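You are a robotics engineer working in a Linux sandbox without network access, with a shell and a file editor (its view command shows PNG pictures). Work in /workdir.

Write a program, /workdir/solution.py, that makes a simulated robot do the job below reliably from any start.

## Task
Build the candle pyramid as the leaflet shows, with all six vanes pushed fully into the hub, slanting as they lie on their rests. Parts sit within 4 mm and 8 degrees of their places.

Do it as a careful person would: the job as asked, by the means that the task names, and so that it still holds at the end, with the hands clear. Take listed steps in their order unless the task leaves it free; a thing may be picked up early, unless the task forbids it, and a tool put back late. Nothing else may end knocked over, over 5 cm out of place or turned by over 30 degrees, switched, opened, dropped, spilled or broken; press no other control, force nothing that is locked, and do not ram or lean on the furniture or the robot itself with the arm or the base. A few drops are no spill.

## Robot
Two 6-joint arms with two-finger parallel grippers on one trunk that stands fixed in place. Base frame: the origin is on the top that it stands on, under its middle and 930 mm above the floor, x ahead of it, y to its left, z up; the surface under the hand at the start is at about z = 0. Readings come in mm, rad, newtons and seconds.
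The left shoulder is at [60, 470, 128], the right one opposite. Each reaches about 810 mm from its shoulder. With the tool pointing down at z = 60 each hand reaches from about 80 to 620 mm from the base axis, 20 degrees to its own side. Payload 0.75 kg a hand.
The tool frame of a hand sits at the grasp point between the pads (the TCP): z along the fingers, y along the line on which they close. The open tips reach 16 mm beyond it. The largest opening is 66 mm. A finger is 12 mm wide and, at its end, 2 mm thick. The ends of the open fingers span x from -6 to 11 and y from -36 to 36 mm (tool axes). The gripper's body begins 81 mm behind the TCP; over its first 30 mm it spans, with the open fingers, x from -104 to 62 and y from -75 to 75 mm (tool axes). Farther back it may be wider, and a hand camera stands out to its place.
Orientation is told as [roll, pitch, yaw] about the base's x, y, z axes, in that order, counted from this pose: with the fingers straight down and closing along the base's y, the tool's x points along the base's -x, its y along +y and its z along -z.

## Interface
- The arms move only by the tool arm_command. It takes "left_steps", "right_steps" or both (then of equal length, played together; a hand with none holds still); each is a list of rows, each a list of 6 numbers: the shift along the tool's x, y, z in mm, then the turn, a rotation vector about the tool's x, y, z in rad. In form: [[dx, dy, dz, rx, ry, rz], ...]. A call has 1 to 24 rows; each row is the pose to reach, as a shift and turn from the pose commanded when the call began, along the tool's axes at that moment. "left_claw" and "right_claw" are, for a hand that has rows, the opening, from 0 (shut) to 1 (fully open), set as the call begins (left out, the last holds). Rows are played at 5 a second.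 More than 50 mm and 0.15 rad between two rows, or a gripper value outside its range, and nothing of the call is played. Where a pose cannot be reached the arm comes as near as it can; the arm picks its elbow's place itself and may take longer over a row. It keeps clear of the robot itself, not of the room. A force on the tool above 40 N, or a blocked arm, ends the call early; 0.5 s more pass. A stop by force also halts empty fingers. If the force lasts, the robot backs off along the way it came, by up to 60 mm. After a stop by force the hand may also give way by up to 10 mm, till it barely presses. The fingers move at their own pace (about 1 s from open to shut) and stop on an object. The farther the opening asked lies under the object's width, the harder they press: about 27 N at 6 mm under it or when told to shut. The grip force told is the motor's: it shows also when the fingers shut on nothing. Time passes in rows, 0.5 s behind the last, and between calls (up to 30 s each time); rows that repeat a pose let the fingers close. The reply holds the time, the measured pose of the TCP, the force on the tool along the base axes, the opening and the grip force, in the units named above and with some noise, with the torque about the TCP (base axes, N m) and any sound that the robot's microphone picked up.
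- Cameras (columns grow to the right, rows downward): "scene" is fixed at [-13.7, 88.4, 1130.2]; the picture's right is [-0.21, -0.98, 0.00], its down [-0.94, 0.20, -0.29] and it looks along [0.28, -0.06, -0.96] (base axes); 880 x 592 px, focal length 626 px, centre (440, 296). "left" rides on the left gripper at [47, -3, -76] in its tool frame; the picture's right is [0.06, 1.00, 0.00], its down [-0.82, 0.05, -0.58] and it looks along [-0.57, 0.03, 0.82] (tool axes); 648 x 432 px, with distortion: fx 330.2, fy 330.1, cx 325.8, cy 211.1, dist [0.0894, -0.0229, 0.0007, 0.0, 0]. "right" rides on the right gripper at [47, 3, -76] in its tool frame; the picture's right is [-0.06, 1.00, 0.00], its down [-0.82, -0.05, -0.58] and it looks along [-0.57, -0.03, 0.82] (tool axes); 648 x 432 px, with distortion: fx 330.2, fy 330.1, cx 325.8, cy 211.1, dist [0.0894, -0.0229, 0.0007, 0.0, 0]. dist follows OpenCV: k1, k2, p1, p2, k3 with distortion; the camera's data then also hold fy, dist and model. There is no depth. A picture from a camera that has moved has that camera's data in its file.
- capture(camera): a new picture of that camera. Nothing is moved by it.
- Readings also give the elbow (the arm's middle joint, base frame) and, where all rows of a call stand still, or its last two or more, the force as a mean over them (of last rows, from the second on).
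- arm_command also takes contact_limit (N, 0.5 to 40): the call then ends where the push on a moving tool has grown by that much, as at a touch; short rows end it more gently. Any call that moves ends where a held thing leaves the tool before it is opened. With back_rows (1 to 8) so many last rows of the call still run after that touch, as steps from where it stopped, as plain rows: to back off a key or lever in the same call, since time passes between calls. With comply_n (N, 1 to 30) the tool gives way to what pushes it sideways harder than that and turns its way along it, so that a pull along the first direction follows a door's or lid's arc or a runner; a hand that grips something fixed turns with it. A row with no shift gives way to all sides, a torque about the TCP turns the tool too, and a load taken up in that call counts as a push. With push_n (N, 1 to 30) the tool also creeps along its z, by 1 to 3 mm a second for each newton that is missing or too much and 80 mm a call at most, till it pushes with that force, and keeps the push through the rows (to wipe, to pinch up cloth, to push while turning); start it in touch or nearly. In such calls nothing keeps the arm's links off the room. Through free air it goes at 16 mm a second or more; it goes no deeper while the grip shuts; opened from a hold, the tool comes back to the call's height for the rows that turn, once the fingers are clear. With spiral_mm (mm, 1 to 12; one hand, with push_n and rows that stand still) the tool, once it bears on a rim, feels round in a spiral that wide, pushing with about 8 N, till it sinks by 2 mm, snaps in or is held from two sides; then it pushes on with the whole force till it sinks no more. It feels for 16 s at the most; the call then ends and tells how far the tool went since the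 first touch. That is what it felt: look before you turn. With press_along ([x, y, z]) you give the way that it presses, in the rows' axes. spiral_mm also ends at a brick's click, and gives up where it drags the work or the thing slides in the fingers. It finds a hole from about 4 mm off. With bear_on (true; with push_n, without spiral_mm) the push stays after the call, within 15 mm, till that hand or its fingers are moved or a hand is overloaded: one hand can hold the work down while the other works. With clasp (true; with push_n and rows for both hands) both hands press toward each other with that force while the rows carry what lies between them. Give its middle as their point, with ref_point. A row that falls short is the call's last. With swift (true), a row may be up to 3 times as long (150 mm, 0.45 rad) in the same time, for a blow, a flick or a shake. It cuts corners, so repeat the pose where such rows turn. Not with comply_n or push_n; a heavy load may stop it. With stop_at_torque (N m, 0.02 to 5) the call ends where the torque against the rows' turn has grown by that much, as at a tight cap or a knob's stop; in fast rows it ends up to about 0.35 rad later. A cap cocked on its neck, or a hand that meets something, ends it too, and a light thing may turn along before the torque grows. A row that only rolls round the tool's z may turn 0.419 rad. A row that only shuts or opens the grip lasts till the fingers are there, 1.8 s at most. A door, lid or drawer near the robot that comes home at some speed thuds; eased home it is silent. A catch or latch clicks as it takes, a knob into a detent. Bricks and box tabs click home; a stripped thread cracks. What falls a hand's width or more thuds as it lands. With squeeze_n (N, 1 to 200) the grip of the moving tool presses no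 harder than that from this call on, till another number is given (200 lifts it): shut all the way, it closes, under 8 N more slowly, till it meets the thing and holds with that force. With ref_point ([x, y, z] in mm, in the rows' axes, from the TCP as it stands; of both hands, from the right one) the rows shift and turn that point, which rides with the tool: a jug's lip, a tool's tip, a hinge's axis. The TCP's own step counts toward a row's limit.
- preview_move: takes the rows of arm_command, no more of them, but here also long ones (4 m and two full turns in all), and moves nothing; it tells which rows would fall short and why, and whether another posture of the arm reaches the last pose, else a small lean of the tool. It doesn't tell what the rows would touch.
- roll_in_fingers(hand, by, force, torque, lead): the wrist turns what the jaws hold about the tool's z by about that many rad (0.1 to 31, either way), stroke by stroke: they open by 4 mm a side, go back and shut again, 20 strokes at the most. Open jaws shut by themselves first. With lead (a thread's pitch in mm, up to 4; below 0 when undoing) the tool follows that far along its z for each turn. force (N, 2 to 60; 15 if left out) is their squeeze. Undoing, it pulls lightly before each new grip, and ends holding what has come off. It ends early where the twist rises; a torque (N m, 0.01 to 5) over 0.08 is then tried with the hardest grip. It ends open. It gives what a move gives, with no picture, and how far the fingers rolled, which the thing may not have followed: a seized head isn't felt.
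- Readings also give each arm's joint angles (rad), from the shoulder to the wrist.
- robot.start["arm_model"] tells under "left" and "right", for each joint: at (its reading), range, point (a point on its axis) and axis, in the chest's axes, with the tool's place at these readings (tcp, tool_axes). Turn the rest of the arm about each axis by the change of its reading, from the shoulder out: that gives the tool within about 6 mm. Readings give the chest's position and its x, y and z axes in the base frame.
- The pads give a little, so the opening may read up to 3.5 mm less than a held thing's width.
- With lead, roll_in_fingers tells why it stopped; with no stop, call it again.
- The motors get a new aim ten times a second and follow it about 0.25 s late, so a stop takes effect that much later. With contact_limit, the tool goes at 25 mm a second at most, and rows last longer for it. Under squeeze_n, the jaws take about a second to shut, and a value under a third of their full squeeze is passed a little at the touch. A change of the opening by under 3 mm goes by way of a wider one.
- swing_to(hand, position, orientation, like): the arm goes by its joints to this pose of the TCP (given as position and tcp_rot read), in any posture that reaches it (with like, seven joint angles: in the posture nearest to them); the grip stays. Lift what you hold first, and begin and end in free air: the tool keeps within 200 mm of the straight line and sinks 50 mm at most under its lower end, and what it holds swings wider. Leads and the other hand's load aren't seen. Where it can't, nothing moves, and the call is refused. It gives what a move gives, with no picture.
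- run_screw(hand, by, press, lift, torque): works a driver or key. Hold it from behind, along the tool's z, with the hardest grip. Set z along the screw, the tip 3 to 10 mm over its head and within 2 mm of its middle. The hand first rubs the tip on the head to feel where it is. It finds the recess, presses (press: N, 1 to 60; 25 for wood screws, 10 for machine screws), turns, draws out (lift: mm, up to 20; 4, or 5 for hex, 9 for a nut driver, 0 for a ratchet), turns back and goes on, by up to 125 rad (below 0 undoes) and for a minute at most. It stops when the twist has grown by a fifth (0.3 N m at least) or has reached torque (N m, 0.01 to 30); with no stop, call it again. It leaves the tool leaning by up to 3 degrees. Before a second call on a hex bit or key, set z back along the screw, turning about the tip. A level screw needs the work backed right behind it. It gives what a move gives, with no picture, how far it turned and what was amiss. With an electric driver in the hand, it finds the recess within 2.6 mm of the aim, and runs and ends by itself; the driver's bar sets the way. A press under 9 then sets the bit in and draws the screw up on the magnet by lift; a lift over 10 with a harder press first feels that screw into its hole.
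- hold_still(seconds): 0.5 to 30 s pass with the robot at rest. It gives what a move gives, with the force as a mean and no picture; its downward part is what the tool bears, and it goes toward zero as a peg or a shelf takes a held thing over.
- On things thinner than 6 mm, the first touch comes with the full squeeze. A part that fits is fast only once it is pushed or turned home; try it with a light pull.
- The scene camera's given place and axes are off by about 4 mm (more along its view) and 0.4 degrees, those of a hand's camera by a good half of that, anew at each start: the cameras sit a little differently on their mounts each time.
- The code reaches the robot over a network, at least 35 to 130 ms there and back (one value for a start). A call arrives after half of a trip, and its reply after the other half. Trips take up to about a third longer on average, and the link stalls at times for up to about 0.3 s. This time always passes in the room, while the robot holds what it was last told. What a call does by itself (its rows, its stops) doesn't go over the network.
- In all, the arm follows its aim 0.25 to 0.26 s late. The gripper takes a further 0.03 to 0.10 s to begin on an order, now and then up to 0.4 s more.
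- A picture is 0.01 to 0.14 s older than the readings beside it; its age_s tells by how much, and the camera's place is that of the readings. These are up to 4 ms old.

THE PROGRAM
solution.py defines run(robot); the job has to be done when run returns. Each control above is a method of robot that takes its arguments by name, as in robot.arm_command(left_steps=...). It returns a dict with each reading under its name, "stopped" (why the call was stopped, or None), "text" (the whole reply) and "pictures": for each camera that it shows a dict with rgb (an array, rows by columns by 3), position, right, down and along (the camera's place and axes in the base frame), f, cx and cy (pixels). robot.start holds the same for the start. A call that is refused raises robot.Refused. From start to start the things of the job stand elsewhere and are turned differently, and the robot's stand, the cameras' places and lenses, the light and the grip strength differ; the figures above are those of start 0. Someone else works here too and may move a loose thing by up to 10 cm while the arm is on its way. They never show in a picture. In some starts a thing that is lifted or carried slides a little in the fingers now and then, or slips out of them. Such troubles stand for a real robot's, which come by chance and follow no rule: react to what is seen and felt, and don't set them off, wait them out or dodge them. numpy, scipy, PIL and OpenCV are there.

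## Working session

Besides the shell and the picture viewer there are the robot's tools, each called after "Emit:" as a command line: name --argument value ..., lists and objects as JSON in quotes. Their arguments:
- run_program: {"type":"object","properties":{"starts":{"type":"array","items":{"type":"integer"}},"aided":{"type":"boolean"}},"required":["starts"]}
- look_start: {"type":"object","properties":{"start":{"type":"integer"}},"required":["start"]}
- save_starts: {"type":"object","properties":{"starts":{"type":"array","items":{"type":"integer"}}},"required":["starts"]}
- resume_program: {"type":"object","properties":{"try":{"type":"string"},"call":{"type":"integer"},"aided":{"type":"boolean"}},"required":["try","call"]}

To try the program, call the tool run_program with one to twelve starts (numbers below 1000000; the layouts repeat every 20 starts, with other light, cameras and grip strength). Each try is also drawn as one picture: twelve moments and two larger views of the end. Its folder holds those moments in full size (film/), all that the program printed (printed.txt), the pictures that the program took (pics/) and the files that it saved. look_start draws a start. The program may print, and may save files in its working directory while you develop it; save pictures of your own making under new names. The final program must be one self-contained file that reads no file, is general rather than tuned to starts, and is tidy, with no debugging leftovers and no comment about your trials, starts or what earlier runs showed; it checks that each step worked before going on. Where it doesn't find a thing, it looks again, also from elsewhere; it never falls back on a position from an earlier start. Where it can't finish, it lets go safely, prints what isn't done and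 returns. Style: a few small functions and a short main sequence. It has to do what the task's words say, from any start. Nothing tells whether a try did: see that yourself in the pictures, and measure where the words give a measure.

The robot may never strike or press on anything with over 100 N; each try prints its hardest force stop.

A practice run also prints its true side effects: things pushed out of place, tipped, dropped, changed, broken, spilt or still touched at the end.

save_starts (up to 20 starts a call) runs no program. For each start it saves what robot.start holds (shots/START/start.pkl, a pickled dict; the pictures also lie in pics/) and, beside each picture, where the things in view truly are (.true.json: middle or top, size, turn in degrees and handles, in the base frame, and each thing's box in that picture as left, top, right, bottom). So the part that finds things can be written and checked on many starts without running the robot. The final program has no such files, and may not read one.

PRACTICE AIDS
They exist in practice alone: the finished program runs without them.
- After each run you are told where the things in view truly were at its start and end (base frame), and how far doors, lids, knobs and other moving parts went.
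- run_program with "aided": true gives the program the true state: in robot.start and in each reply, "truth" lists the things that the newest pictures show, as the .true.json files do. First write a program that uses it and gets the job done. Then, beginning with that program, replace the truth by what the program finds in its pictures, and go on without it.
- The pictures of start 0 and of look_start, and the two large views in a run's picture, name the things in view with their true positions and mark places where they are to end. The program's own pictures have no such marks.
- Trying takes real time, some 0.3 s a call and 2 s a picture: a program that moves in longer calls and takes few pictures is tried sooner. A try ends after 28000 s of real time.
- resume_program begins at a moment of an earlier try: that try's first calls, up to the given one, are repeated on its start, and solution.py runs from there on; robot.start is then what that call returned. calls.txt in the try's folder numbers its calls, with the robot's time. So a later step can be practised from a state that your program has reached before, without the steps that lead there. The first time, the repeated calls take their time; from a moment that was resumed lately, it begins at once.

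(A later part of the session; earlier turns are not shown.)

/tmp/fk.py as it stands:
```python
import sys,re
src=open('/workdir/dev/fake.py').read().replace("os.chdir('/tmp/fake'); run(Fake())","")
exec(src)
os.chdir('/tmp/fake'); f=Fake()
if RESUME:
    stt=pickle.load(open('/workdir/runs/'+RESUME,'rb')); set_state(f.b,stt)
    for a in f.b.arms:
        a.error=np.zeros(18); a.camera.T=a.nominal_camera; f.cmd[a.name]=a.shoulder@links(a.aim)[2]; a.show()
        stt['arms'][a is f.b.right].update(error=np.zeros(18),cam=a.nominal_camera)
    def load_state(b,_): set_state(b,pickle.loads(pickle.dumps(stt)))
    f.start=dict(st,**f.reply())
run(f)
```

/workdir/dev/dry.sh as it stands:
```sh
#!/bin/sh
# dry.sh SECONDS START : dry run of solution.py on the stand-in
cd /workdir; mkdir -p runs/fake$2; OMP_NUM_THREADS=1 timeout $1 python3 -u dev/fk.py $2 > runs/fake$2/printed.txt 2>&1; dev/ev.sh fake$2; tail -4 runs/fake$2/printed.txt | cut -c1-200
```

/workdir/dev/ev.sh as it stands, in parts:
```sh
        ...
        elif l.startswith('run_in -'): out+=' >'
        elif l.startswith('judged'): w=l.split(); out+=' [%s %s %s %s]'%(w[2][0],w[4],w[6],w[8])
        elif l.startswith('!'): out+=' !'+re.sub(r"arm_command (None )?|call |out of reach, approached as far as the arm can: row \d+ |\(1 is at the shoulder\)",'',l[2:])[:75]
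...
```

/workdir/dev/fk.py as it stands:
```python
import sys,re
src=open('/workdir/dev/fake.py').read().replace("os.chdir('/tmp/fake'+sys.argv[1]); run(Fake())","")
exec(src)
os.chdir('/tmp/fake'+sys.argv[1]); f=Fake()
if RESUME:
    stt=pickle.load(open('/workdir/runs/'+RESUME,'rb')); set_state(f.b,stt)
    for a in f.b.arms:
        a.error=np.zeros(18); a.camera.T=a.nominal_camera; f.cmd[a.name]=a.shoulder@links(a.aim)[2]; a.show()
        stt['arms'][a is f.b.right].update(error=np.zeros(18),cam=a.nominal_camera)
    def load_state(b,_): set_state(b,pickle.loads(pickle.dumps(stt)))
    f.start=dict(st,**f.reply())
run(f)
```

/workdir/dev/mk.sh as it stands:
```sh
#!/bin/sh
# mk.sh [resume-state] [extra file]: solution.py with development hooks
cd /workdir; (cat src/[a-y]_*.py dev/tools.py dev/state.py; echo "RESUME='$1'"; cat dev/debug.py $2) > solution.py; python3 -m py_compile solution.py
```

```bash
cd /workdir; sed -i "s/elif l.startswith('judged'): w=l.split(); out+=' \[%s %s %s %s\]'%(w\[2\]\[0\],w\[4\],w\[6\],w\[8\])/elif l.startswith('judged'): w=l.split(); out+='' if float(w[6])>30 else ' %s%s'%(w[2][0],w[4])/" dev/ev.sh; dev/mk.sh; (dev/dry.sh 570 3 > /tmp/d3.txt &) ; dev/dry.sh 570 10; sleep 3; cat /tmp/d3.txt
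```

```text
#### fake10

tur0 c35 t44: raz91/lean50/dn g4.5 > 6.6 0.0 T0.0
sin2 c65 t83: raz180/lean31/up g18.5 > 4.0 -0.0 T0.0
sin3 c98 t117: raz-89/lean37/up g18.5 > 4.0 0.1 T-0.0
sin4 c130 t153: laz-59/lean35/dn g18.5 > 4.0 -0.0 T-0.0 T-0.1 T0.0 T0.1
pil5 c170 t206: laz-165/lean35/dn g18.5 > 6.1 0.0 T-0.0
pil6 c198 t242: laz-105/lean35/dn g18.5 > 6.0 0.1 T0.0
pil7 c225 t272: laz75/lean35/dn g18.5 > 6.0 0.0 T0.0
pil8 c253 t306: laz0/lean25/dn g18.5 > 6.0 0.0 T-0.1 T0.3 T0.1 T-0.0 T-0.1
cro9 c284 t339: laz45/lean25/dn g24.5 > 34.1 25.9 17.6 9.4 1.2 -0.0 T0.0
hub1 c323 t376: raz-44/lean25/dn g13.9 > 10.5 2.5 -0.1 T-0.1
van10 c355 t409: raz90/lean25/dn g6.5 > 9.9 2.5 2.4 F4.5
pre10 c386 t442: F4.5 g0.0 T-0.1
rot10 c398 t454: T-0.1 g0.0 T-0.1 <swing left -0>
van11 c411 t472: raz90/lean25/dn g6.5 > 10.3 2.7 2.5 F5.0
pre11 c442 t504: T-0.1 F5.0 g0.0 T-0.1 T-0.1
rot11 c454 t516: T0.3 T0.0 g0.0 T-0.1 T0.1 <swing left -0>
van12 c467 t536: raz90/lean25/dn g6.5 > 10.6 3.2 2.7 F5.4
pre12 c498 t570: T0.3 T0.0 F5.4 g0.0 T0.2 T-0.2 T-0.2
rot12 c510 t582: T0.1 T0.1 T-0.1 g0.0 T0.1 T0.1 T0.0 <swing left -0>
van13 c523 t602: raz90/lean20/dn g6.5 > 10.2 2.8 2.9 F4.9
pre13 c554 t634: T0.3 T0.3 T0.0 F5.1 g0.0 T0.8 T0.1 T-0.2 T0.1
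rot13 c566 t647: T-0.4 T0.3 T-0.1 T0.2 g0.0 T-0.7 T0.1 T0.3 T-0.1 <swing left 0>
van14 c579 t665: raz90/lean20/dn g6.5 > 10.4 2.7 2.1 F4.5
pre14 c610 t697: T-0.5 T-0.2 T-0.1 T-0.3 F4.7 g0.0 T-0.3 T-0.2 T-0.1 T-0.3 T0.2
rot14 c622 t710: T0.5 T0.2 T0.8 T-0.5 T-0.1 g0.0 T0.8 T-0.4 T-0.2 T0.1 T-0.4 <swing left 0>
van15 c635 t728: raz90/lean20/dn g6.5 > 10.1 2.6 2.2 F4.2
pre15 c666 t759: T0.4 T0.3 T-0.1 T0.0 T-0.1 F4.4 g0.0 F2.6 T-0.3 T-0.1 T-0.1 T-0.1 T0.1
rot15 c678 t772: T0.1 F1.0 T0.9 T-0.9 T0.1 T0.1 g0.0 T-0.2 T0.9 T-0.4 T0.1 T0.1 T0.3 <swing left -0> T-0.2 T0.4 T0.2 T-0.4 T0.1 T-0.4 <The pyramid is built.>
 judged vane True short -0.4 aside 1.0 turned 0.7
 judged vane True short 0.1 aside 0.7 turned 0.6
 judged vane True short -0.4 aside 1.4 turned 0.8
The pyramid is built.
```

```bash
cd /workdir; sleep 5; cat /tmp/d3.txt | cut -c1-150 | head -8; rm -rf runs/01[2-5]_*; df -h . | tail -1
```

```text
#### fake3

tur0 c35 t45: laz148/lean35/dn g4.5 > 6.6 0.0 T0.1
sin2 c64 t83: raz-94/lean24/up g18.5 > 4.0 0.1 T0.1
sin3 c97 t121: raz90/lean36/dn g18.5 > 4.1 0.2 T0.1
sin4 c129 t151: laz-135/lean35/dn g18.5 > 3.9 0.0 T0.1 T0.0 T0.1 T0.1
pil5 c166 t191: laz-165/lean25/dn g18.5 > 5.8 -0.1 T-0.0
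pil6 c193 t223: laz-105/lean35/dn g18.5 > 6.0 -0.0 T-0.1
/dev/vda        252G  2.8G   79G   4% /
```

Emit:
run_program --starts '[41,42,46,50,54,57]'

```text
start 41: the program ran to its end; ended at 1089 s after 792 calls; force stops 0; side effects: pyramid vane0 is still touched; picture: runs/017_start41/film.png
truly, at the start (base frame, mm): green turntable middle [132.0, 232.0, 84.0], turned 13.0 degrees; carol singer middle [404.0, -155.0, 42.0], turned -1.0 degrees; carol singer middle [398.0, -212.0, 42.0], turned 38.0 degrees; carol singer middle [399.0, -354.0, 42.0], turned -170.0 degrees; turned pillar middle [220.0, 335.0, 81.0], turned -90.0 degrees; turned pillar middle [280.0, 335.0, 81.0], turned -90.0 degrees; turned pillar middle [340.0, 335.0, 81.0], turned -90.0 degrees; turned pillar middle [400.0, 335.0, 81.0], turned -90.0 degrees; roof cross middle [422.0, 205.0, 18.0], turned -45.0 degrees; vane hub middle [443.0, -413.0, 20.0], turned 38.0 degrees; pyramid vane middle [209.0, -195.0, 30.0], turned -91.0 degrees; pyramid vane middle [209.0, -327.0, 30.0], turned -91.0 degrees; pyramid vane middle [279.0, -195.0, 30.0], turned -91.0 degrees; pyramid vane middle [279.0, -327.0, 30.0], turned -91.0 degrees; pyramid vane middle [349.0, -195.0, 30.0], turned -91.0 degrees; pyramid vane middle [349.0, -327.0, 30.0], turned -91.0 degrees
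truly, at the end (base frame, mm): green turntable middle [325.0, -39.0, 109.0], turned 32.0 degrees; carol singer middle [364.0, -20.0, 82.0], turned -73.0 degrees; carol singer middle [299.0, -23.0, 68.0], turned -91.0 degrees; carol singer middle [327.0, -77.0, 79.0], turned 77.0 degrees; turned pillar middle [345.0, -119.0, 87.0], turned -45.0 degrees; turned pillar middle [406.0, -15.0, 87.0], turned -105.0 degrees; turned pillar middle [171.0, -42.0, 26.0], turned -44.0 degrees; turned pillar middle [302.0, 46.0, 87.0], turned 164.0 degrees; roof cross middle [325.0, -38.0, 107.0], turned -146.0 degrees; vane hub middle [301.0, -31.0, 200.0], turned 74.0 degrees; pyramid vane middle [287.0, -93.0, 190.0], turned -107.0 degrees; pyramid vane middle [323.0, 32.0, 187.0], turned 75.0 degrees; pyramid vane middle [315.0, -184.0, 21.0], turned 26.0 degrees; pyramid vane middle [361.0, -14.0, 214.0], turned 18.0 degrees; pyramid vane middle [244.0, -125.0, 20.0], turned 164.0 degrees; pyramid vane middle [343.0, -78.0, 215.0], turned -50.0 degrees
177.3 cpu0.6
swing found -104
 look175 c771 t1031 l 0.5mm 0.10d r 1.1mm 0.34d marks 0.34/166 | vane 0.20/33 d19.2,8.8 [ 42.8  12.4 197.1] tilt5.6 yaw-9.1 | hub 0.11/27 d0.5,1.1 [  0.8   0.5 165.8] tilt2.5 yaw73.2 cpu0.6
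swing found 1
Setback: the vane was not seen in front of its hole
== state before vane 12 call 771 t1031
   run_in 12 miss [-0.9 -0.5 -5. ] aside []
 look176 c776 t1048 l 1.9mm 0.26d r 0.9mm 0.12d marks 0.27/146 | vane 0.38/73 d3.2,2.6 [ -9.1 -32.4 194.5] tilt1.4 yaw-104.9 | hub 0.27/47 d0.4,3.4 [  1.4   1.1 166.5] tilt0.6 yaw77.2 cpu0.6
swing found 101
 look177 c778 t1048 l 0.2mm 0.03d r 0.7mm 0.10d marks 0.20/135 | vane 0.24/18 d12.3,6.0 [-19.9 -26.6 190. ] tilt8.6 yaw-108.6 | hub 0.18/40 d0.5,1.2 [  1.1   2.  167.3] tilt4.6 yaw177.4 cpu0.6
swing found 0
Setback: the vane was not seen in front of its hole
== state before vane 12 call 778 t1048
Setback: the right arm cannot reach
== state before vane 12 call 779 t1057
staging aside
Setback: no place to lay the vane down
== state before vane 12 call 779 t1057
Setback: the right arm cannot reach
== state before vane 12 call 780 t1059
Setback: the right arm cannot reach
== state before vane 12 call 781 t1062
staging aside
Setback: no place to lay the vane down
== state before vane 12 call 781 t1062
Setback: the right arm cannot reach
== state before vane 12 call 782 t1064
Setback: the right arm cannot reach
== state before vane 12 call 783 t1066
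staging aside
Setback: no place to lay the vane down
== state before vane 12 call 783 t1066
Setback: the right arm cannot reach
== state before vane 12 call 784 t1068
Setback: the right arm cannot reach
== state before vane 12 call 785 t1070
staging aside
Setback: no place to lay the vane down
== state before vane 12 call 785 t1070
Setback: the right arm cannot reach
== state before vane 12 call 786 t1073
Setback: the right arm cannot reach
== state before vane 12 call 787 t1075
staging aside
Setback: no place to lay the vane down
== state before vane 12 call 787 t1075
Setback: the right arm cannot reach
== state before vane 12 call 788 t1077
Setback: the right arm cannot reach
== state before vane 12 call 789 t1080
staging aside
Setback: no place to lay the vane down
== state before vane 12 call 789 t1080
Setback: the right arm cannot reach
== state before vane 12 call 790 t1084
Setback: the right arm cannot reach
Stopped: the vane step could not be finished
staging aside
While clearing the hands: no place to lay the vane down
Not in place: 4 x vane

start 42: the program ran to its end; ended at 1183 s after 921 calls; force stops 0; side effects: pyramid vane4 is still touched; pyramid vane5 does not stay where it was left; pyramid singer2 does not stay where it was left; pyramid table does not stay where it was left; pyramid singer0 does not stay where it was left; pyramid singer1 does not stay where it was left; picture: runs/017_start42/film.png
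truly, at the start (base frame, mm): green turntable middle [119.0, 195.0, 79.0], turned 88.0 degrees; carol singer middle [447.0, -384.0, 10.0], turned -170.0 degrees; carol singer middle [163.0, -229.0, 42.0], turned 7.0 degrees; carol singer middle [407.0, -155.0, 42.0], turned 147.0 degrees; turned pillar middle [220.0, 385.0, 81.0], turned -90.0 degrees; turned pillar middle [280.0, 385.0, 81.0], turned -90.0 degrees; turned pillar middle [340.0, 385.0, 81.0], turned -90.0 degrees; turned pillar middle [400.0, 385.0, 81.0], turned -90.0 degrees; roof cross middle [422.0, 255.0, 18.0], turned -45.0 degrees; vane hub middle [125.0, -308.0, 20.0], turned -45.0 degrees; pyramid vane middle [209.0, -145.0, 30.0], turned -91.0 degrees; pyramid vane middle [209.0, -277.0, 30.0], turned -91.0 degrees; pyramid vane middle [279.0, -145.0, 30.0], turned -91.0 degrees; pyramid vane middle [279.0, -277.0, 30.0], turned -91.0 degrees; pyramid vane middle [349.0, -145.0, 30.0], turned -91.0 degrees; pyramid vane middle [349.0, -277.0, 30.0], turned -91.0 degrees
truly, at the end (base frame, mm): green turntable middle [320.0, 28.0, 119.0], turned -85.0 degrees; carol singer middle [325.0, -6.0, 82.0], turned -57.0 degrees; carol singer middle [287.0, 48.0, 85.0], turned 14.0 degrees; carol singer middle [353.0, 53.0, 90.0], turned 141.0 degrees; turned pillar middle [371.0, -30.0, 89.0], turned 17.0 degrees; turned pillar middle [370.0, 100.0, 87.0], turned -165.0 degrees; turned pillar middle [251.0, -24.0, 87.0], turned 167.0 degrees; turned pillar middle [247.0, 104.0, 88.0], turned 165.0 degrees; roof cross middle [318.0, 26.0, 144.0], turned -51.0 degrees; vane hub middle [313.0, 19.0, 204.0], turned 115.0 degrees; pyramid vane middle [350.0, 73.0, 209.0], turned 57.0 degrees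; pyramid vane middle [209.0, -277.0, 30.0], turned -91.0 degrees; pyramid vane middle [377.0, 12.0, 203.0], turned -8.0 degrees; pyramid vane middle [262.0, -51.0, 34.0], turned -111.0 degrees; pyramid vane middle [342.0, -38.0, 190.0], turned -65.0 degrees; pyramid vane middle [287.0, 78.0, 199.0], turned 117.0 degrees
7.5] tilt6.1 yaw111.9 | vane 0.87/199 d0.0,0.4 [ -8.4   1.6 177.6] tilt5.8 yaw171.6 | vane 0.92/306 d0.3,0.3 [ -9.9 -12.8 178.2] tilt9.4 yaw-128.7 cpu0.9
 judged vane False short 2.5 aside 2.6 turned 0.9
 judged vane False short 2.0 aside 0.7 turned 3.2
 judged vane True short 0.9 aside 0.7 turned 3.3
 judged vane True short 0.6 aside 0.6 turned 3.6
 judged vane False short 9.0 aside 0.7 turned 9.9
  gripped 0.0
 look216 c903 t1148 l 0.5mm 0.07d r 1.1mm 0.02d marks 0.82/854 | hub 0.80/264 d0.1,0.8 [  0.7   0.3 166.3] tilt3.2 yaw-127.3 | vane 0.56/24 d0.1,0.3 [  6.3   9.2 177.8] tilt6.1 yaw53.1 | vane 0.92/191 d0.1,0.2 [ -3.4   9.1 177.5] tilt6.0 yaw111.3 | vane 0.86/200 d0.1,0.1 [ -8.4   1.7 177.5] tilt5.8 yaw170.8 | vane 0.93/334 d9.0,0.2 [-10.1 -12.8 178.2] tilt9.3 yaw-129.6 cpu0.9
 judged vane False short 2.1 aside 0.7 turned 3.0
 judged vane True short 0.9 aside 0.7 turned 3.2
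 judged vane True short 0.6 aside 0.6 turned 3.6
 judged vane False short 8.9 aside 0.6 turned 10.0
Setback: a vane is not fully in after a push
== state before vane 10 call 903 t1148
 look217 c905 t1150 r 2.1mm 0.19d marks 0.79/223 cpu0.1
 identify vane True [  9.8   3.  175. ] tilt2.7 yaw-7.2 cpu0.6
 judged vane False short 0.8 aside 4.4 turned 0.5
 grasp vane right [  9.8   3.  175. ] tilt2.7 yaw-7.2 az118 lean33 dn cost 12.4 cpu0.2
 staging None cpu1.5
 look218 c907 t1156 r 2.1mm 0.15d marks 0.84/537 | vane 0.89/230 d5.1,2.1 [  8.6  -0.6 178.3] tilt2.6 yaw-5.6 cpu0.3
  gripped 8.6
  ! call 915 arm_command None ['heard: thud']
   run_in 12 miss [-0.7  2.1  4.8] aside []
 look219 c918 t1172 l 1.3mm 0.31d r 2.1mm 0.14d marks 0.64/403 | vane 0.44/78 d4.7,15.7 [ 12.1 -27.5 197.8] tilt17.0 yaw-66.4 | hub 0.14/27 d1.0,3.8 [  1.4   1.2 166.2] tilt3.4 yaw-131.0 cpu0.5
swing found -5
 look220 c920 t1172 l 0.3mm 0.06d r 3.7mm 0.45d marks 0.65/411 | vane 0.34/57 d11.3,16.4 [ 13.1 -25.4 187.7] tilt16.1 yaw-68.8 | hub 0.10/19 d0.3,0.4 [  1.2   2.5 166.1] tilt3.2 yaw-136.6 cpu0.6
swing found 168
Setback: the vane was not seen in front of its hole
== state before vane 10 call 920 t1172
Setback: no way to put the vane in
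== state before vane 10 call 920 t1172
Setback: no way to put the vane in
== state before vane 10 call 920 t1172
staging aside
Setback: no place to lay the vane down
== state before vane 10 call 920 t1172
Setback: no way to put the vane in
Stopped: the vane step could not be finished
staging aside
While clearing the hands: no place to lay the vane down
Not in place: 4 x vane

start 46: the program ran to its end; ended at 1343 s after 1028 calls; force stops 0; side effects: none; picture: runs/017_start46/film.png
truly, at the start (base frame, mm): green turntable middle [146.0, 93.0, 77.0], turned 134.0 degrees; carol singer middle [501.0, 28.0, 42.0], turned 123.0 degrees; carol singer middle [457.0, -153.0, 42.0], turned 80.0 degrees; carol singer middle [229.0, -78.0, 42.0], turned -88.0 degrees; turned pillar middle [270.0, 335.0, 81.0], turned -90.0 degrees; turned pillar middle [330.0, 335.0, 81.0], turned -90.0 degrees; turned pillar middle [390.0, 335.0, 81.0], turned -90.0 degrees; turned pillar middle [450.0, 335.0, 81.0], turned -90.0 degrees; roof cross middle [472.0, 205.0, 18.0], turned -45.0 degrees; vane hub middle [468.0, -361.0, 32.0], turned 30.0 degrees; pyramid vane middle [259.0, -195.0, 30.0], turned -91.0 degrees; pyramid vane middle [259.0, -327.0, 30.0], turned -91.0 degrees; pyramid vane middle [329.0, -195.0, 30.0], turned -91.0 degrees; pyramid vane middle [329.0, -327.0, 30.0], turned -91.0 degrees; pyramid vane middle [399.0, -195.0, 30.0], turned -91.0 degrees; pyramid vane middle [399.0, -327.0, 30.0], turned -91.0 degrees
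truly, at the end (base frame, mm): green turntable middle [362.0, -8.0, 115.0], turned -150.0 degrees; carol singer middle [365.0, 29.0, 80.0], turned 62.0 degrees; carol singer middle [332.0, -28.0, 79.0], turned 91.0 degrees; carol singer middle [397.0, -28.0, 84.0], turned -165.0 degrees; turned pillar middle [421.0, -67.0, 87.0], turned -15.0 degrees; turned pillar middle [420.0, 53.0, 87.0], turned -66.0 degrees; turned pillar middle [301.0, -69.0, 87.0], turned 164.0 degrees; turned pillar middle [300.0, 52.0, 87.0], turned -165.0 degrees; roof cross middle [360.0, -7.0, 148.0], turned -134.0 degrees; vane hub middle [356.0, -7.0, 198.0], turned -67.0 degrees; pyramid vane middle [292.0, 2.0, 181.0], turned 172.0 degrees; pyramid vane middle [419.0, -15.0, 192.0], turned -8.0 degrees; pyramid vane middle [330.0, 52.0, 183.0], turned 115.0 degrees; pyramid vane middle [380.0, -67.0, 189.0], turned -69.0 degrees; pyramid vane middle [394.0, 46.0, 188.0], turned 55.0 degrees; pyramid vane middle [316.0, -58.0, 184.0], turned -129.0 degrees
8mm 0.06d marks 0.79/727 | hub 0.68/231 d0.1,0.5 [ -2.5   3.1 177.9] tilt4.5 yaw52.9 | vane 0.96/303 d0.2,0.5 [-14.    4.5 188.7] tilt8.8 yaw172.0 | vane 0.87/253 d0.2,0.5 [-10.1  -5.4 189.2] tilt7.5 yaw-128.4 | vane 0.64/66 d0.6,0.6 [  1.8  10.2 189.6] tilt2.8 yaw55.0 | vane 0.81/249 d0.4,0.7 [ -7.3  12.9 189.2] tilt8.1 yaw114.9 cpu0.9
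 judged vane False short 2.5 aside 0.7 turned 4.4
 judged vane False short 2.7 aside 0.8 turned 4.3
 judged vane True short 0.5 aside 0.4 turned 3.9
 judged vane False short 2.3 aside 0.8 turned 4.7
  gripped 0.0
 look227 c1014 t1320 l 1.9mm 0.21d r 1.2mm 0.05d marks 0.78/703 | hub 0.67/230 d0.2,0.7 [ -2.6   2.9 177.9] tilt4.4 yaw52.5 | vane 0.97/313 d0.1,0.4 [-14.    4.5 188.7] tilt8.8 yaw171.9 | vane 0.84/259 d2.5,0.4 [-10.   -5.3 189.3] tilt7.6 yaw-128.7 | vane 0.60/68 d0.1,0.6 [  1.9  10.1 189.6] tilt2.9 yaw54.9 | vane 0.83/257 d0.0,0.4 [ -7.3  12.9 189.2] tilt8.1 yaw114.7 cpu0.8
 judged vane False short 2.4 aside 0.6 turned 4.4
 judged vane False short 2.5 aside 0.7 turned 4.6
 judged vane True short 0.6 aside 0.4 turned 3.8
 judged vane False short 2.3 aside 0.8 turned 4.7
Setback: a vane is not fully in after a push
== state before press 11 call 1014 t1320
 look228 c1018 t1323 l 1.0mm 0.13d r 1.1mm 0.10d marks 0.82/691 | hub 0.77/260 d0.2,0.6 [ -2.6   2.8 177.7] tilt4.9 yaw52.7 | vane 0.98/273 d0.2,0.7 [-14.    4.4 188.6] tilt8.7 yaw172.0 | vane 0.88/218 d0.1,0.9 [-10.1  -5.5 189.1] tilt7.3 yaw-128.7 | vane 0.95/160 d1.6,2.3 [  2.8  11.2 189.7] tilt5.5 yaw54.9 | vane 0.93/212 d0.2,0.6 [ -7.3  12.6 189. ] tilt8.0 yaw114.9 cpu0.8
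 judged vane False short 2.3 aside 0.8 turned 3.8
 judged vane False short 2.6 aside 0.8 turned 4.0
 judged vane False short 2.2 aside 0.6 turned 3.9
 judged vane False short 2.1 aside 0.8 turned 4.4
  gripped 0.0
 look229 c1026 t1336 l 1.7mm 0.19d r 1.1mm 0.07d marks 0.79/673 | hub 0.78/264 d0.0,0.5 [ -2.6   2.8 177.7] tilt4.6 yaw52.9 | vane 0.98/271 d0.1,0.2 [-14.    4.5 188.7] tilt8.2 yaw172.2 | vane 0.86/233 d2.5,0.2 [-10.1  -5.4 189.3] tilt6.8 yaw-128.8 | vane 0.94/169 d0.1,0.4 [  2.9  11.2 189.6] tilt5.4 yaw54.8 | vane 0.94/201 d0.1,0.4 [ -7.2  12.7 188.9] tilt7.6 yaw114.9 cpu0.9
 judged vane False short 2.4 aside 0.8 turned 3.7
 judged vane False short 2.5 aside 0.9 turned 4.0
 judged vane False short 2.2 aside 0.6 turned 3.9
 judged vane False short 2.1 aside 0.8 turned 4.1
Setback: a vane is not fully in after a push
Stopped: the vane step could not be finished
Not in place: 6 x vane

start 50: the program ran to its end; ended at 516 s after 198 calls; force stops 0; side effects: none; picture: runs/017_start50/film.png
truly, at the start (base frame, mm): green turntable middle [204.0, 236.0, 84.0], turned -90.0 degrees; carol singer middle [160.0, -168.0, 30.0], turned -38.0 degrees; carol singer middle [493.0, -427.0, 10.0], turned 0.0 degrees; carol singer middle [164.0, -377.0, 10.0], turned 92.0 degrees; turned pillar middle [270.0, 335.0, 81.0], turned -90.0 degrees; turned pillar middle [330.0, 335.0, 81.0], turned -90.0 degrees; turned pillar middle [390.0, 335.0, 81.0], turned -90.0 degrees; turned pillar middle [450.0, 335.0, 81.0], turned -90.0 degrees; roof cross middle [472.0, 205.0, 18.0], turned -45.0 degrees; vane hub middle [490.0, -335.0, 32.0], turned -90.0 degrees; pyramid vane middle [259.0, -195.0, 30.0], turned -91.0 degrees; pyramid vane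 middle [259.0, -327.0, 30.0], turned -91.0 degrees; pyramid vane middle [329.0, -195.0, 30.0], turned -91.0 degrees; pyramid vane middle [329.0, -327.0, 30.0], turned -91.0 degrees; pyramid vane middle [399.0, -195.0, 30.0], turned -91.0 degrees; pyramid vane middle [399.0, -327.0, 30.0], turned -91.0 degrees
truly, at the end (base frame, mm): green turntable middle [360.0, -10.0, 103.0], turned -17.0 degrees; carol singer middle [351.0, 26.0, 69.0], turned 21.0 degrees; carol singer middle [332.0, -36.0, 69.0], turned 176.0 degrees; carol singer middle [164.0, -377.0, 10.0], turned 92.0 degrees; turned pillar middle [270.0, 335.0, 81.0], turned -90.0 degrees; turned pillar middle [330.0, 335.0, 81.0], turned -90.0 degrees; turned pillar middle [390.0, 335.0, 81.0], turned -90.0 degrees; turned pillar middle [450.0, 335.0, 81.0], turned -90.0 degrees; roof cross middle [472.0, 205.0, 18.0], turned -45.0 degrees; vane hub middle [490.0, -335.0, 32.0], turned -90.0 degrees; pyramid vane middle [259.0, -195.0, 30.0], turned -91.0 degrees; pyramid vane middle [259.0, -327.0, 30.0], turned -91.0 degrees; pyramid vane middle [329.0, -195.0, 30.0], turned -91.0 degrees; pyramid vane middle [329.0, -327.0, 30.0], turned -91.0 degrees; pyramid vane middle [399.0, -195.0, 30.0], turned -91.0 degrees; pyramid vane middle [399.0, -327.0, 30.0], turned -91.0 degrees
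166.1 -366.1    9.6] tilt88.5 yaw-179.2 None cost inf cpu2.4
Setback: no grasp for the singer
== state before singer 3 call 178 t224
 look50 c181 t224 l 0.1mm 0.00d r 0.0mm 0.00d marks 0.89/1067 cpu0.3
 judged singer False short -28.5 aside 408.2 turned 88.5
 grasp singer left [-166.1 -366.1    9.6] tilt88.5 yaw-179.2 None cost inf cpu0.6
 staging 16 cpu10.8
 grasp singer left [-166.1 -366.1    9.6] tilt88.5 yaw-179.2 None cost inf cpu2.2
Setback: no grasp for the singer
== state before singer 3 call 181 t224
 look51 c184 t224 l 0.0mm 0.00d r 0.0mm 0.00d marks 0.89/1066 cpu0.3
 judged singer False short -28.4 aside 408.2 turned 88.5
 grasp singer left [-166.1 -366.1    9.6] tilt88.5 yaw-179.2 None cost inf cpu0.6
 staging 16 cpu10.8
 grasp singer left [-166.1 -366.1    9.6] tilt88.5 yaw-179.2 None cost inf cpu2.3
Setback: no grasp for the singer
== state before singer 3 call 184 t224
 look52 c187 t224 l 0.0mm 0.00d r 0.0mm 0.00d marks 0.88/1055 cpu0.3
 judged singer False short -28.4 aside 408.2 turned 88.5
 grasp singer left [-166.1 -366.1    9.6] tilt88.5 yaw-179.2 None cost inf cpu0.6
 staging 16 cpu10.9
 grasp singer left [-166.1 -366.1    9.6] tilt88.5 yaw-179.2 None cost inf cpu2.2
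Setback: no grasp for the singer
== state before singer 3 call 187 t224
 look53 c190 t224 l 0.0mm 0.00d r 0.0mm 0.00d marks 0.89/1067 cpu0.3
 judged singer False short -28.4 aside 408.2 turned 88.5
 grasp singer left [-166.1 -366.1    9.6] tilt88.5 yaw-179.2 None cost inf cpu0.6
 staging 16 cpu10.9
 grasp singer left [-166.1 -366.1    9.6] tilt88.5 yaw-179.2 None cost inf cpu2.2
Setback: no grasp for the singer
== state before singer 3 call 190 t224
 look54 c193 t224 l 0.0mm 0.00d r 0.0mm 0.00d marks 0.89/1066 cpu0.3
 judged singer False short -28.4 aside 408.2 turned 88.5
 grasp singer left [-166.1 -366.1    9.6] tilt88.5 yaw-179.2 None cost inf cpu0.6
 staging 16 cpu11.1
 grasp singer left [-166.1 -366.1    9.6] tilt88.5 yaw-179.2 None cost inf cpu2.2
Setback: no grasp for the singer
== state before singer 3 call 193 t224
 look55 c196 t224 l 0.0mm 0.00d r 0.0mm 0.00d marks 0.89/1059 cpu0.4
 judged singer False short -28.4 aside 408.2 turned 88.5
 grasp singer left [-166.1 -366.1    9.6] tilt88.5 yaw-179.2 None cost inf cpu0.6
 staging 16 cpu11.1
 grasp singer left [-166.1 -366.1    9.6] tilt88.5 yaw-179.2 None cost inf cpu2.4
Setback: no grasp for the singer
Stopped: the singer step could not be finished
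Not in place: 1 x hub, 1 x singer, 4 x pillar, 1 x cross, 6 x vane

start 54: the program ran to its end; ended at 791 s after 325 calls; force stops 0; side effects: none; picture: runs/017_start54/film.png
truly, at the start (base frame, mm): green turntable middle [141.0, 178.0, 84.0], turned 95.0 degrees; carol singer middle [496.0, -239.0, 22.0], turned -90.0 degrees; carol singer middle [142.0, -201.0, 30.0], turned 10.0 degrees; carol singer middle [496.0, -292.0, 22.0], turned 90.0 degrees; turned pillar middle [220.0, 285.0, 81.0], turned -90.0 degrees; turned pillar middle [280.0, 285.0, 81.0], turned -90.0 degrees; turned pillar middle [340.0, 285.0, 81.0], turned -90.0 degrees; turned pillar middle [400.0, 285.0, 81.0], turned -90.0 degrees; roof cross middle [422.0, 155.0, 18.0], turned -45.0 degrees; vane hub middle [421.0, -468.0, 20.0], turned 41.0 degrees; pyramid vane middle [209.0, -245.0, 30.0], turned -91.0 degrees; pyramid vane middle [209.0, -377.0, 30.0], turned -91.0 degrees; pyramid vane middle [279.0, -245.0, 30.0], turned -91.0 degrees; pyramid vane middle [279.0, -377.0, 30.0], turned -91.0 degrees; pyramid vane middle [349.0, -245.0, 30.0], turned -91.0 degrees; pyramid vane middle [349.0, -377.0, 30.0], turned -91.0 degrees
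truly, at the end (base frame, mm): green turntable middle [310.0, -60.0, 103.0], turned -129.0 degrees; carol singer middle [293.0, -65.0, 58.0], turned 12.0 degrees; carol singer middle [297.0, -25.0, 69.0], turned 50.0 degrees; carol singer middle [348.0, -67.0, 69.0], turned 73.0 degrees; turned pillar middle [220.0, 285.0, 81.0], turned -90.0 degrees; turned pillar middle [280.0, 285.0, 81.0], turned -90.0 degrees; turned pillar middle [340.0, 285.0, 81.0], turned -90.0 degrees; turned pillar middle [400.0, 285.0, 81.0], turned -90.0 degrees; roof cross middle [422.0, 155.0, 18.0], turned -45.0 degrees; vane hub middle [421.0, -468.0, 20.0], turned 41.0 degrees; pyramid vane middle [209.0, -245.0, 30.0], turned -91.0 degrees; pyramid vane middle [209.0, -377.0, 30.0], turned -91.0 degrees; pyramid vane middle [279.0, -245.0, 30.0], turned -91.0 degrees; pyramid vane middle [279.0, -377.0, 30.0], turned -91.0 degrees; pyramid vane middle [349.0, -245.0, 30.0], turned -91.0 degrees; pyramid vane middle [349.0, -377.0, 30.0], turned -91.0 degrees
0 None cost inf cpu2.1
 staging 16 cpu14.4
 grasp singer left [-10.4 -35.1  60.6] tilt89.5 yaw101.0 None cost inf cpu5.3
Setback: no grasp for the singer
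== state before singer 4 call 305 t427
 look76 c308 t427 l 0.1mm 0.01d r 0.1mm 0.00d marks 0.85/1383 cpu0.4
 judged singer False short 21.3 aside 14.5 turned 89.3
 grasp singer left [-10.4 -35.1  60.6] tilt89.5 yaw101.0 None cost inf cpu2.1
 staging 16 cpu14.8
 grasp singer left [-10.4 -35.1  60.6] tilt89.5 yaw101.0 None cost inf cpu5.1
Setback: no grasp for the singer
== state before singer 4 call 308 t427
 look77 c311 t427 l 0.0mm 0.00d r 0.0mm 0.00d marks 0.85/1391 cpu0.4
 judged singer False short 21.3 aside 14.5 turned 89.3
 grasp singer left [-10.4 -35.1  60.6] tilt89.5 yaw101.0 None cost inf cpu2.1
 staging 16 cpu14.5
 grasp singer left [-10.4 -35.1  60.6] tilt89.5 yaw101.0 None cost inf cpu5.2
Setback: no grasp for the singer
== state before singer 4 call 311 t427
 look78 c314 t427 l 0.0mm 0.00d r 0.0mm 0.00d marks 0.85/1384 cpu0.4
 judged singer False short 21.3 aside 14.5 turned 89.3
 grasp singer left [-10.4 -35.1  60.6] tilt89.5 yaw101.0 None cost inf cpu2.2
 staging 16 cpu15.2
 grasp singer left [-10.4 -35.1  60.6] tilt89.5 yaw101.0 None cost inf cpu5.6
Setback: no grasp for the singer
== state before singer 4 call 314 t427
 look79 c317 t427 l 0.0mm 0.00d r 0.0mm 0.01d marks 0.85/1382 cpu0.4
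 judged singer False short 21.3 aside 14.5 turned 89.3
 grasp singer left [-10.4 -35.1  60.6] tilt89.5 yaw101.0 None cost inf cpu2.4
 staging 16 cpu16.4
 grasp singer left [-10.4 -35.1  60.6] tilt89.5 yaw101.0 None cost inf cpu6.0
Setback: no grasp for the singer
== state before singer 4 call 317 t427
 look80 c320 t427 l 0.0mm 0.00d r 0.0mm 0.00d marks 0.85/1385 cpu0.5
 judged singer False short 21.3 aside 14.5 turned 89.3
 grasp singer left [-10.4 -35.1  60.6] tilt89.5 yaw101.0 None cost inf cpu2.6
 staging 16 cpu16.9
 grasp singer left [-10.4 -35.1  60.6] tilt89.5 yaw101.0 None cost inf cpu6.2
Setback: no grasp for the singer
== state before singer 4 call 320 t427
 look81 c323 t427 l 0.0mm 0.00d r 0.0mm 0.00d marks 0.86/1392 cpu0.5
 judged singer False short 21.3 aside 14.5 turned 89.3
 grasp singer left [-10.4 -35.1  60.6] tilt89.5 yaw101.0 None cost inf cpu2.6
 staging 16 cpu17.1
 grasp singer left [-10.4 -35.1  60.6] tilt89.5 yaw101.0 None cost inf cpu6.4
Setback: no grasp for the singer
Stopped: the singer step could not be finished
Not in place: 1 x hub, 1 x singer, 4 x pillar, 1 x cross, 6 x vane

start 57: the program ran to its end; ended at 1140 s after 898 calls; force stops 0; side effects: none; picture: runs/017_start57/film.png
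truly, at the start (base frame, mm): green turntable middle [240.0, 245.0, 94.0], turned -90.0 degrees; carol singer middle [442.0, -8.0, 42.0], turned -49.0 degrees; carol singer middle [260.0, -384.0, 30.0], turned -173.0 degrees; carol singer middle [402.0, -212.0, 42.0], turned 157.0 degrees; turned pillar middle [220.0, 385.0, 81.0], turned -90.0 degrees; turned pillar middle [280.0, 385.0, 81.0], turned -90.0 degrees; turned pillar middle [340.0, 385.0, 81.0], turned -90.0 degrees; turned pillar middle [400.0, 385.0, 81.0], turned -90.0 degrees; roof cross middle [422.0, 255.0, 18.0], turned -45.0 degrees; vane hub middle [133.0, -205.0, 20.0], turned -20.0 degrees; pyramid vane middle [209.0, -145.0, 30.0], turned -91.0 degrees; pyramid vane middle [209.0, -277.0, 30.0], turned -91.0 degrees; pyramid vane middle [279.0, -145.0, 30.0], turned -91.0 degrees; pyramid vane middle [279.0, -277.0, 30.0], turned -91.0 degrees; pyramid vane middle [349.0, -145.0, 30.0], turned -91.0 degrees; pyramid vane middle [349.0, -277.0, 30.0], turned -91.0 degrees
truly, at the end (base frame, mm): green turntable middle [310.0, 40.0, 103.0], turned -117.0 degrees; carol singer middle [290.0, 71.0, 69.0], turned -77.0 degrees; carol singer middle [293.0, 6.0, 69.0], turned 160.0 degrees; carol singer middle [348.0, 42.0, 69.0], turned 133.0 degrees; turned pillar middle [370.0, -21.0, 87.0], turned 0.0 degrees; turned pillar middle [370.0, 100.0, 87.0], turned -90.0 degrees; turned pillar middle [250.0, -21.0, 87.0], turned 165.0 degrees; turned pillar middle [250.0, 100.0, 87.0], turned -180.0 degrees; roof cross middle [310.0, 40.0, 148.0], turned -45.0 degrees; vane hub middle [310.0, 39.0, 186.0], turned 177.0 degrees; pyramid vane middle [282.0, 97.0, 175.0], turned 115.0 degrees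; pyramid vane middle [338.0, -18.0, 175.0], turned -64.0 degrees; pyramid vane middle [346.0, 92.0, 175.0], turned 56.0 degrees; pyramid vane middle [274.0, -13.0, 175.0], turned -124.0 degrees; pyramid vane middle [374.0, 35.0, 175.0], turned -4.0 degrees; pyramid vane middle [247.0, 45.0, 175.0], turned 175.0 degrees
rned 2.7
swing left 1
== state before rotor 13 call 879 t1104
 look212 c883 t1110 l 1.1mm 0.24d r 1.5mm 0.22d marks 0.83/535 | hub 0.94/216 d0.2,0.4 [  0.2   0.2 166.2] tilt0.6 yaw-62.4 | vane 0.82/142 d0.5,0.4 [  4.6   7.9 177.9] tilt2.5 yaw56.6 | vane 0.89/200 d0.2,0.3 [ -4.2   7.8 178.1] tilt2.7 yaw115.9 | vane 0.77/168 d0.3,0.6 [ -8.9   0.1 177.8] tilt2.4 yaw175.5 | vane 0.86/248 d0.8,2.0 [ -4.7  -7.6 178. ] tilt2.4 yaw-124.2 | vane 1.00/207 d0.3,0.7 [  4.2  -7.9 178.1] tilt2.2 yaw-63.8 | vane 0.92/156 d0.2,1.0 [  8.7  -0.1 177.9] tilt1.8 yaw-3.9 cpu1.1
 judged vane True short 0.8 aside 0.7 turned 3.1
 judged vane True short 0.6 aside 0.9 turned 3.1
 judged vane True short 0.8 aside 0.8 turned 2.9
 judged vane True short 0.9 aside 0.9 turned 2.6
 judged vane True short 0.8 aside 0.9 turned 2.5
 judged vane True short 0.4 aside 0.7 turned 2.7
  gripped 0.0
 look213 c892 t1127 l 2.4mm 0.30d r 0.4mm 0.10d marks 0.86/753 | hub 0.90/215 d0.2,1.2 [  0.2   0.1 166.1] tilt0.2 yaw-122.9 | vane 0.62/71 d0.3,0.6 [  9.1  -0.2 177.8] tilt2.5 yaw-3.9 | vane 0.64/105 d1.0,0.8 [  4.1   6.9 177.9] tilt2.3 yaw55.7 | vane 0.89/241 d0.2,1.0 [ -4.3   8.1 177.8] tilt2.4 yaw115.2 | vane 0.88/288 d0.3,0.6 [ -8.8   0.3 177.8] tilt2.2 yaw175.1 | vane 0.84/274 d0.3,1.5 [ -4.5  -7.3 177.8] tilt2.6 yaw-124.4 | vane 0.63/85 d0.3,0.7 [  4.4  -7.7 177.7] tilt2.2 yaw-64.6 cpu1.2
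 judged vane True short 0.7 aside 0.7 turned 2.6
 judged vane True short -0.4 aside 0.9 turned 2.8
 judged vane True short 1.0 aside 0.8 turned 3.2
 judged vane True short 0.8 aside 0.8 turned 3.0
 judged vane True short 0.5 aside 0.8 turned 3.0
 judged vane True short 0.6 aside 0.7 turned 2.6
swing left 1
 look214 c896 t1131 l 1.2mm 0.14d r 1.3mm 0.17d marks 0.85/936 | hub 0.81/170 d0.1,0.5 [  0.1  -0.1 166.1] tilt0.6 yaw-122.7 | vane 0.78/118 d0.2,0.4 [  9.1  -0.6 177.8] tilt2.5 yaw-3.8 | vane 0.94/204 d0.7,0.4 [  4.5   7.2 177.9] tilt2.3 yaw55.6 | vane 0.97/299 d0.4,0.5 [ -4.1   7.6 177.9] tilt2.5 yaw115.3 | vane 0.96/229 d0.1,0.6 [ -8.7   0.1 177.9] tilt2.3 yaw175.0 | vane 0.91/289 d0.1,0.6 [ -4.4  -7.5 177.9] tilt2.4 yaw-124.5 | vane 0.82/123 d0.2,0.5 [  4.3  -8.  177.7] tilt2.2 yaw-64.4 cpu1.1
 judged vane True short 0.7 aside 0.8 turned 2.4
 judged vane True short 0.3 aside 0.9 turned 3.0
 judged vane True short 0.7 aside 0.7 turned 3.7
 judged vane True short 0.8 aside 0.7 turned 3.6
 judged vane True short 0.5 aside 0.8 turned 3.2
 judged vane True short 0.6 aside 0.7 turned 2.5
The pyramid is built.
```

```bash
cd /workdir; W=190 dev/ev.sh 017_start57 017_start46 | cut -c1-190 | head -64
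```

```text
#### 017_start57

tur0 c35 t57: laz30/lean35/dn g5.1 > 7.1 0.2 T0.2
sin2 c64 t97: raz150/lean35/dn g18.7 > 4.8 1.3 1.0 T0.4
sin3 c100 t140: raz151/lean34/dn g18.7 > 5.4 0.6 T0.4
sin4 c133 t187: laz-105/lean46/dn g18.3 > 4.0 0.4 T0.3 T0.3 T0.4 T0.2
pil5 c170 t234: laz-165/lean25/dn g18.2 > 6.9 0.3 T0.2
pil6 c197 t273: laz-105/lean35/dn g18.3 > 5.4 0.3 T0.3
pil7 c224 t309: laz75/lean35/dn g18.2 > 5.9 0.2 T0.1
pil8 c252 t350: laz15/lean25/dn g18.2 > 6.0 -0.3 T0.4 T0.3 T0.3 T0.2 T0.3
cro9 c283 t391: laz-135/lean35/dn g24.9 > 32.5 25.1 16.9 9.0 1.2 1.2 0.7 T0.4
hub1 c327 t440: raz-36/lean24/dn g14.4 > 9.8 1.2 0.4 T-0.1
van10 c360 t486: raz90/lean25/dn g9.7 > 12.5 12.4 > 12.4 10.7 5.4 2.5 -0.1 T0.0
rot10 c406 t532: T0.2 g0.1 T0.8 <swing left 1>
van11 c419 t554: raz90/lean25/dn g9.8 > 12.6 9.7 3.6 -0.0 T0.2
rot11 c453 t591: T0.1 T0.4 g0.1 T0.8 T0.4 <swing left 1>
van12 c466 t613: raz90/lean20/dn g9.1 > 13.0 11.0 > 13.0 10.6 3.9 0.1 T0.2
rot12 c508 t657: T0.4 T0.5 T0.5 g0.2 F1.2 T0.5 T0.7 <swing left 1>
van13 c521 t679: raz90/lean25/dn g9.5 > 12.9 12.4 > 13.0 12.5 > 14.0 > 12.1 10.6 5.9 2.1 0.3 T0.2
rot13 c581 t738: T0.4 T0.8 T0.3 T0.3 g0.1 T-0.2 T0.1 T0.8 T0.4 <swing left 2>
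van14 c594 t761: raz90/lean20/dn g9.0 > 12.5 12.7 > 13.0 12.9 > 12.6 10.9 > 14.1! > 13.0 13.8 > 14.2 > 13.2 13.2 > 13.5 <the vane does not go into its hole>
van14 c670 t835: > 12.4 9.5 2.4 1.4 F2.9
pre14 c697 t860: T0.1 T0.4 T0.6 T0.4 F2.9 g0.2 T0.3 T0.4 T0.7 T0.3 F2.6 <a vane is not fully in after a push>
pre14 c709 t875: T0.3 T0.9 T0.6 T0.4 F2.8 g0.0 T0.4 T0.8 T0.4 T0.4 T0.2
rot14 c721 t890: T0.6 F1.2 T0.4 F2.0 T0.1 g0.0 T0.6 F1.0 T0.7 T0.5 T0.6 <swing left 1>
van15 c734 t914: raz90/lean20/dn g8.7 > 13.4 12.3 > 12.8 12.0 > 13.0 12.6 > 12.6 9.9 4.2 1.5 -0.0 T0.1
rot15 c797 t976: T0.8 T0.9 T0.8 T0.7 T0.1 T0.1 g0.1 T0.6 F1.4 T0.8 T-0.2 T0.5 T0.6 <swing left 1>
rot10 c810 t999: T0.8 F1.3 T0.6 T-0.1 T0.5 T0.3 g0.0 F1.2 F1.1 F1.0 T0.2 T-0.0 T0.7 <swing left 0>
pre11 c823 t1022: F1.1 F1.3 T0.8 F0.1 T0.3 T0.3 g0.1 F1.2 T0.1 T0.8 T0.5 T0.2
van13 c835 t1038: T-0.9
rot11 c837 t1041: T0.8 T0.4 F1.4 T0.7 T0.6 T0.6 g0.0 F1.6 T0.7 F1.2 F2.4 T0.0 F1.4 <swing left 1>
pre12 c850 t1062: T0.7 T0.5 F1.1 F1.4 T0.2 T0.6 g0.2 T0.7 T0.6 T0.7 T0.9 T0.2 T0.6 F1.1 T0.6 T0.8 T0.1 T-1.3 T-0.2
rot12 c866 t1082: F1.4 T0.4 F1.0 F1.0 T0.2 T0.2 g0.0 T0.3 T0.5 F1.1 T1.0 T0.8 T0.2 <swing left 1>
rot13 c879 t1104: T0.8 T0.6 T0.8 T0.9 T0.8 T0.4 g0.0 T0.7 T-0.4 T1.0 T0.8 T0.5 T0.6 <swing left 1> T0.7 T0.3 T0.7 T0.8 T0.5 T0.6 <The pyramid is built.>
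#### 017_start46

tur0 c35 t51: laz151/lean22/dn g5.2 > 8.1 0.1 T0.2
sin2 c64 t95: raz13/lean25/dn g18.4 > 8.2 5.7 0.2 T0.3
sin3 c99 t140: laz-76/lean36/dn g18.5 > 8.9 > 8.4 8.3 > 8.7 8.9 > 8.3 2.4 0.3 T0.3
sin4 c160 t201: raz165/lean34/dn g18.6 > 2.6 0.6 T0.3 T0.4 T0.4 T0.4
pil5 c196 t247: laz-150/lean35/dn g18.6 > 9.4 8.9 > 9.3 7.8 1.4 0.3 T0.1
pil6 c238 t295: laz-105/lean35/dn g18.3 > 9.7 8.9 > 9.7 9.4 > 9.6 5.3 0.4 T0.4
pil7 c286 t346: laz75/lean35/dn g18.2 > 5.9 -0.1 T0.1
pil8 c316 t388: laz15/lean25/dn g18.3 > 9.3 5.7 0.2 T0.3 T0.3 T0.2 T0.1 T0.3
cro9 c350 t431: laz45/lean25/dn g24.9 > 36.2 31.8 27.4 24.2 22.0 18.9 15.6 8.8 3.3 2.5 2.1 0.4 T0.2
hub1 c409 t491: raz-29/lean24/dn g14.5 > 10.2 2.1 0.5 T-0.1
van10 c441 t534: raz90/lean25/dn g6.8 > 10.4 2.5 -0.5 T0.3
rot10 c472 t570: T0.1 g0.4 T0.3 <swing left 0>
van11 c485 t591: raz90/lean25/dn g7.1 > 11.0 7.2 -0.2 T0.8
rot11 c516 t629: T0.3 T0.8 g0.1 T0.1 T0.8 <swing left 1>
van12 c529 t651: raz90/lean25/dn g8.1 > 8.5 1.7 -0.3 T0.1
rot12 c559 t687: T0.8 T0.6 T0.1 g0.0 T0.3 T0.9 T0.3 <swing left -0>
van13 c572 t710: raz90/lean20/dn g6.8 > 14.1 > 10.8 5.8 -0.3 T0.1
rot13 c608 t751: T0.6 F2.4 T0.0 T0.1 g0.3 T0.4 F2.0 T0.0 T0.2 <swing left 1>
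van11 c621 t774: T0.1
van14 c623 t777: raz90/lean25/dn g7.7 > 13.8 > 11.4 7.4 -0.1 T0.1
rot14 c659 t817: T0.4 T1.0 F2.2 T0.0 T0.3 g0.2 F1.1 T1.0 F1.8 F1.7 T0.6 <swing left 1>
van15 c672 t841: raz90/lean20/dn g6.8 > 12.6 12.2 > 10.4 3.2 -0.5 T0.1
rot15 c711 t885: T0.6 F1.5 T0.5 T0.7 T0.5 T0.0 g0.1 T0.6 F2.1 F-0.3 F0.9 F2.6 T0.6 <swing left 2>
van12 c724 t909: F3.2 raz95/lean33/dn <staging None cpu1.0> g9.0 !735 stopped in row 13 (right hand): the held thing left the tool; the comma <the left arm was stopped: stopped in row 13 (ri
van12 c736 t933: <the vane left the fingers>
van13 c739 t937: rNONE <staging None cpu0.9> <no grasp for the vane>
rot10 c741 t941: <swing found 60> T0.3 F2.2 F1.8 F1.5 g0.0 <the right arm cannot reach>
pre15 c748 t954: T0.7 F2.0 F1.7 F1.6 g0.0 T0.9 F2.3 F1.5 F1.4 <a vane is not fully in after a push>
```

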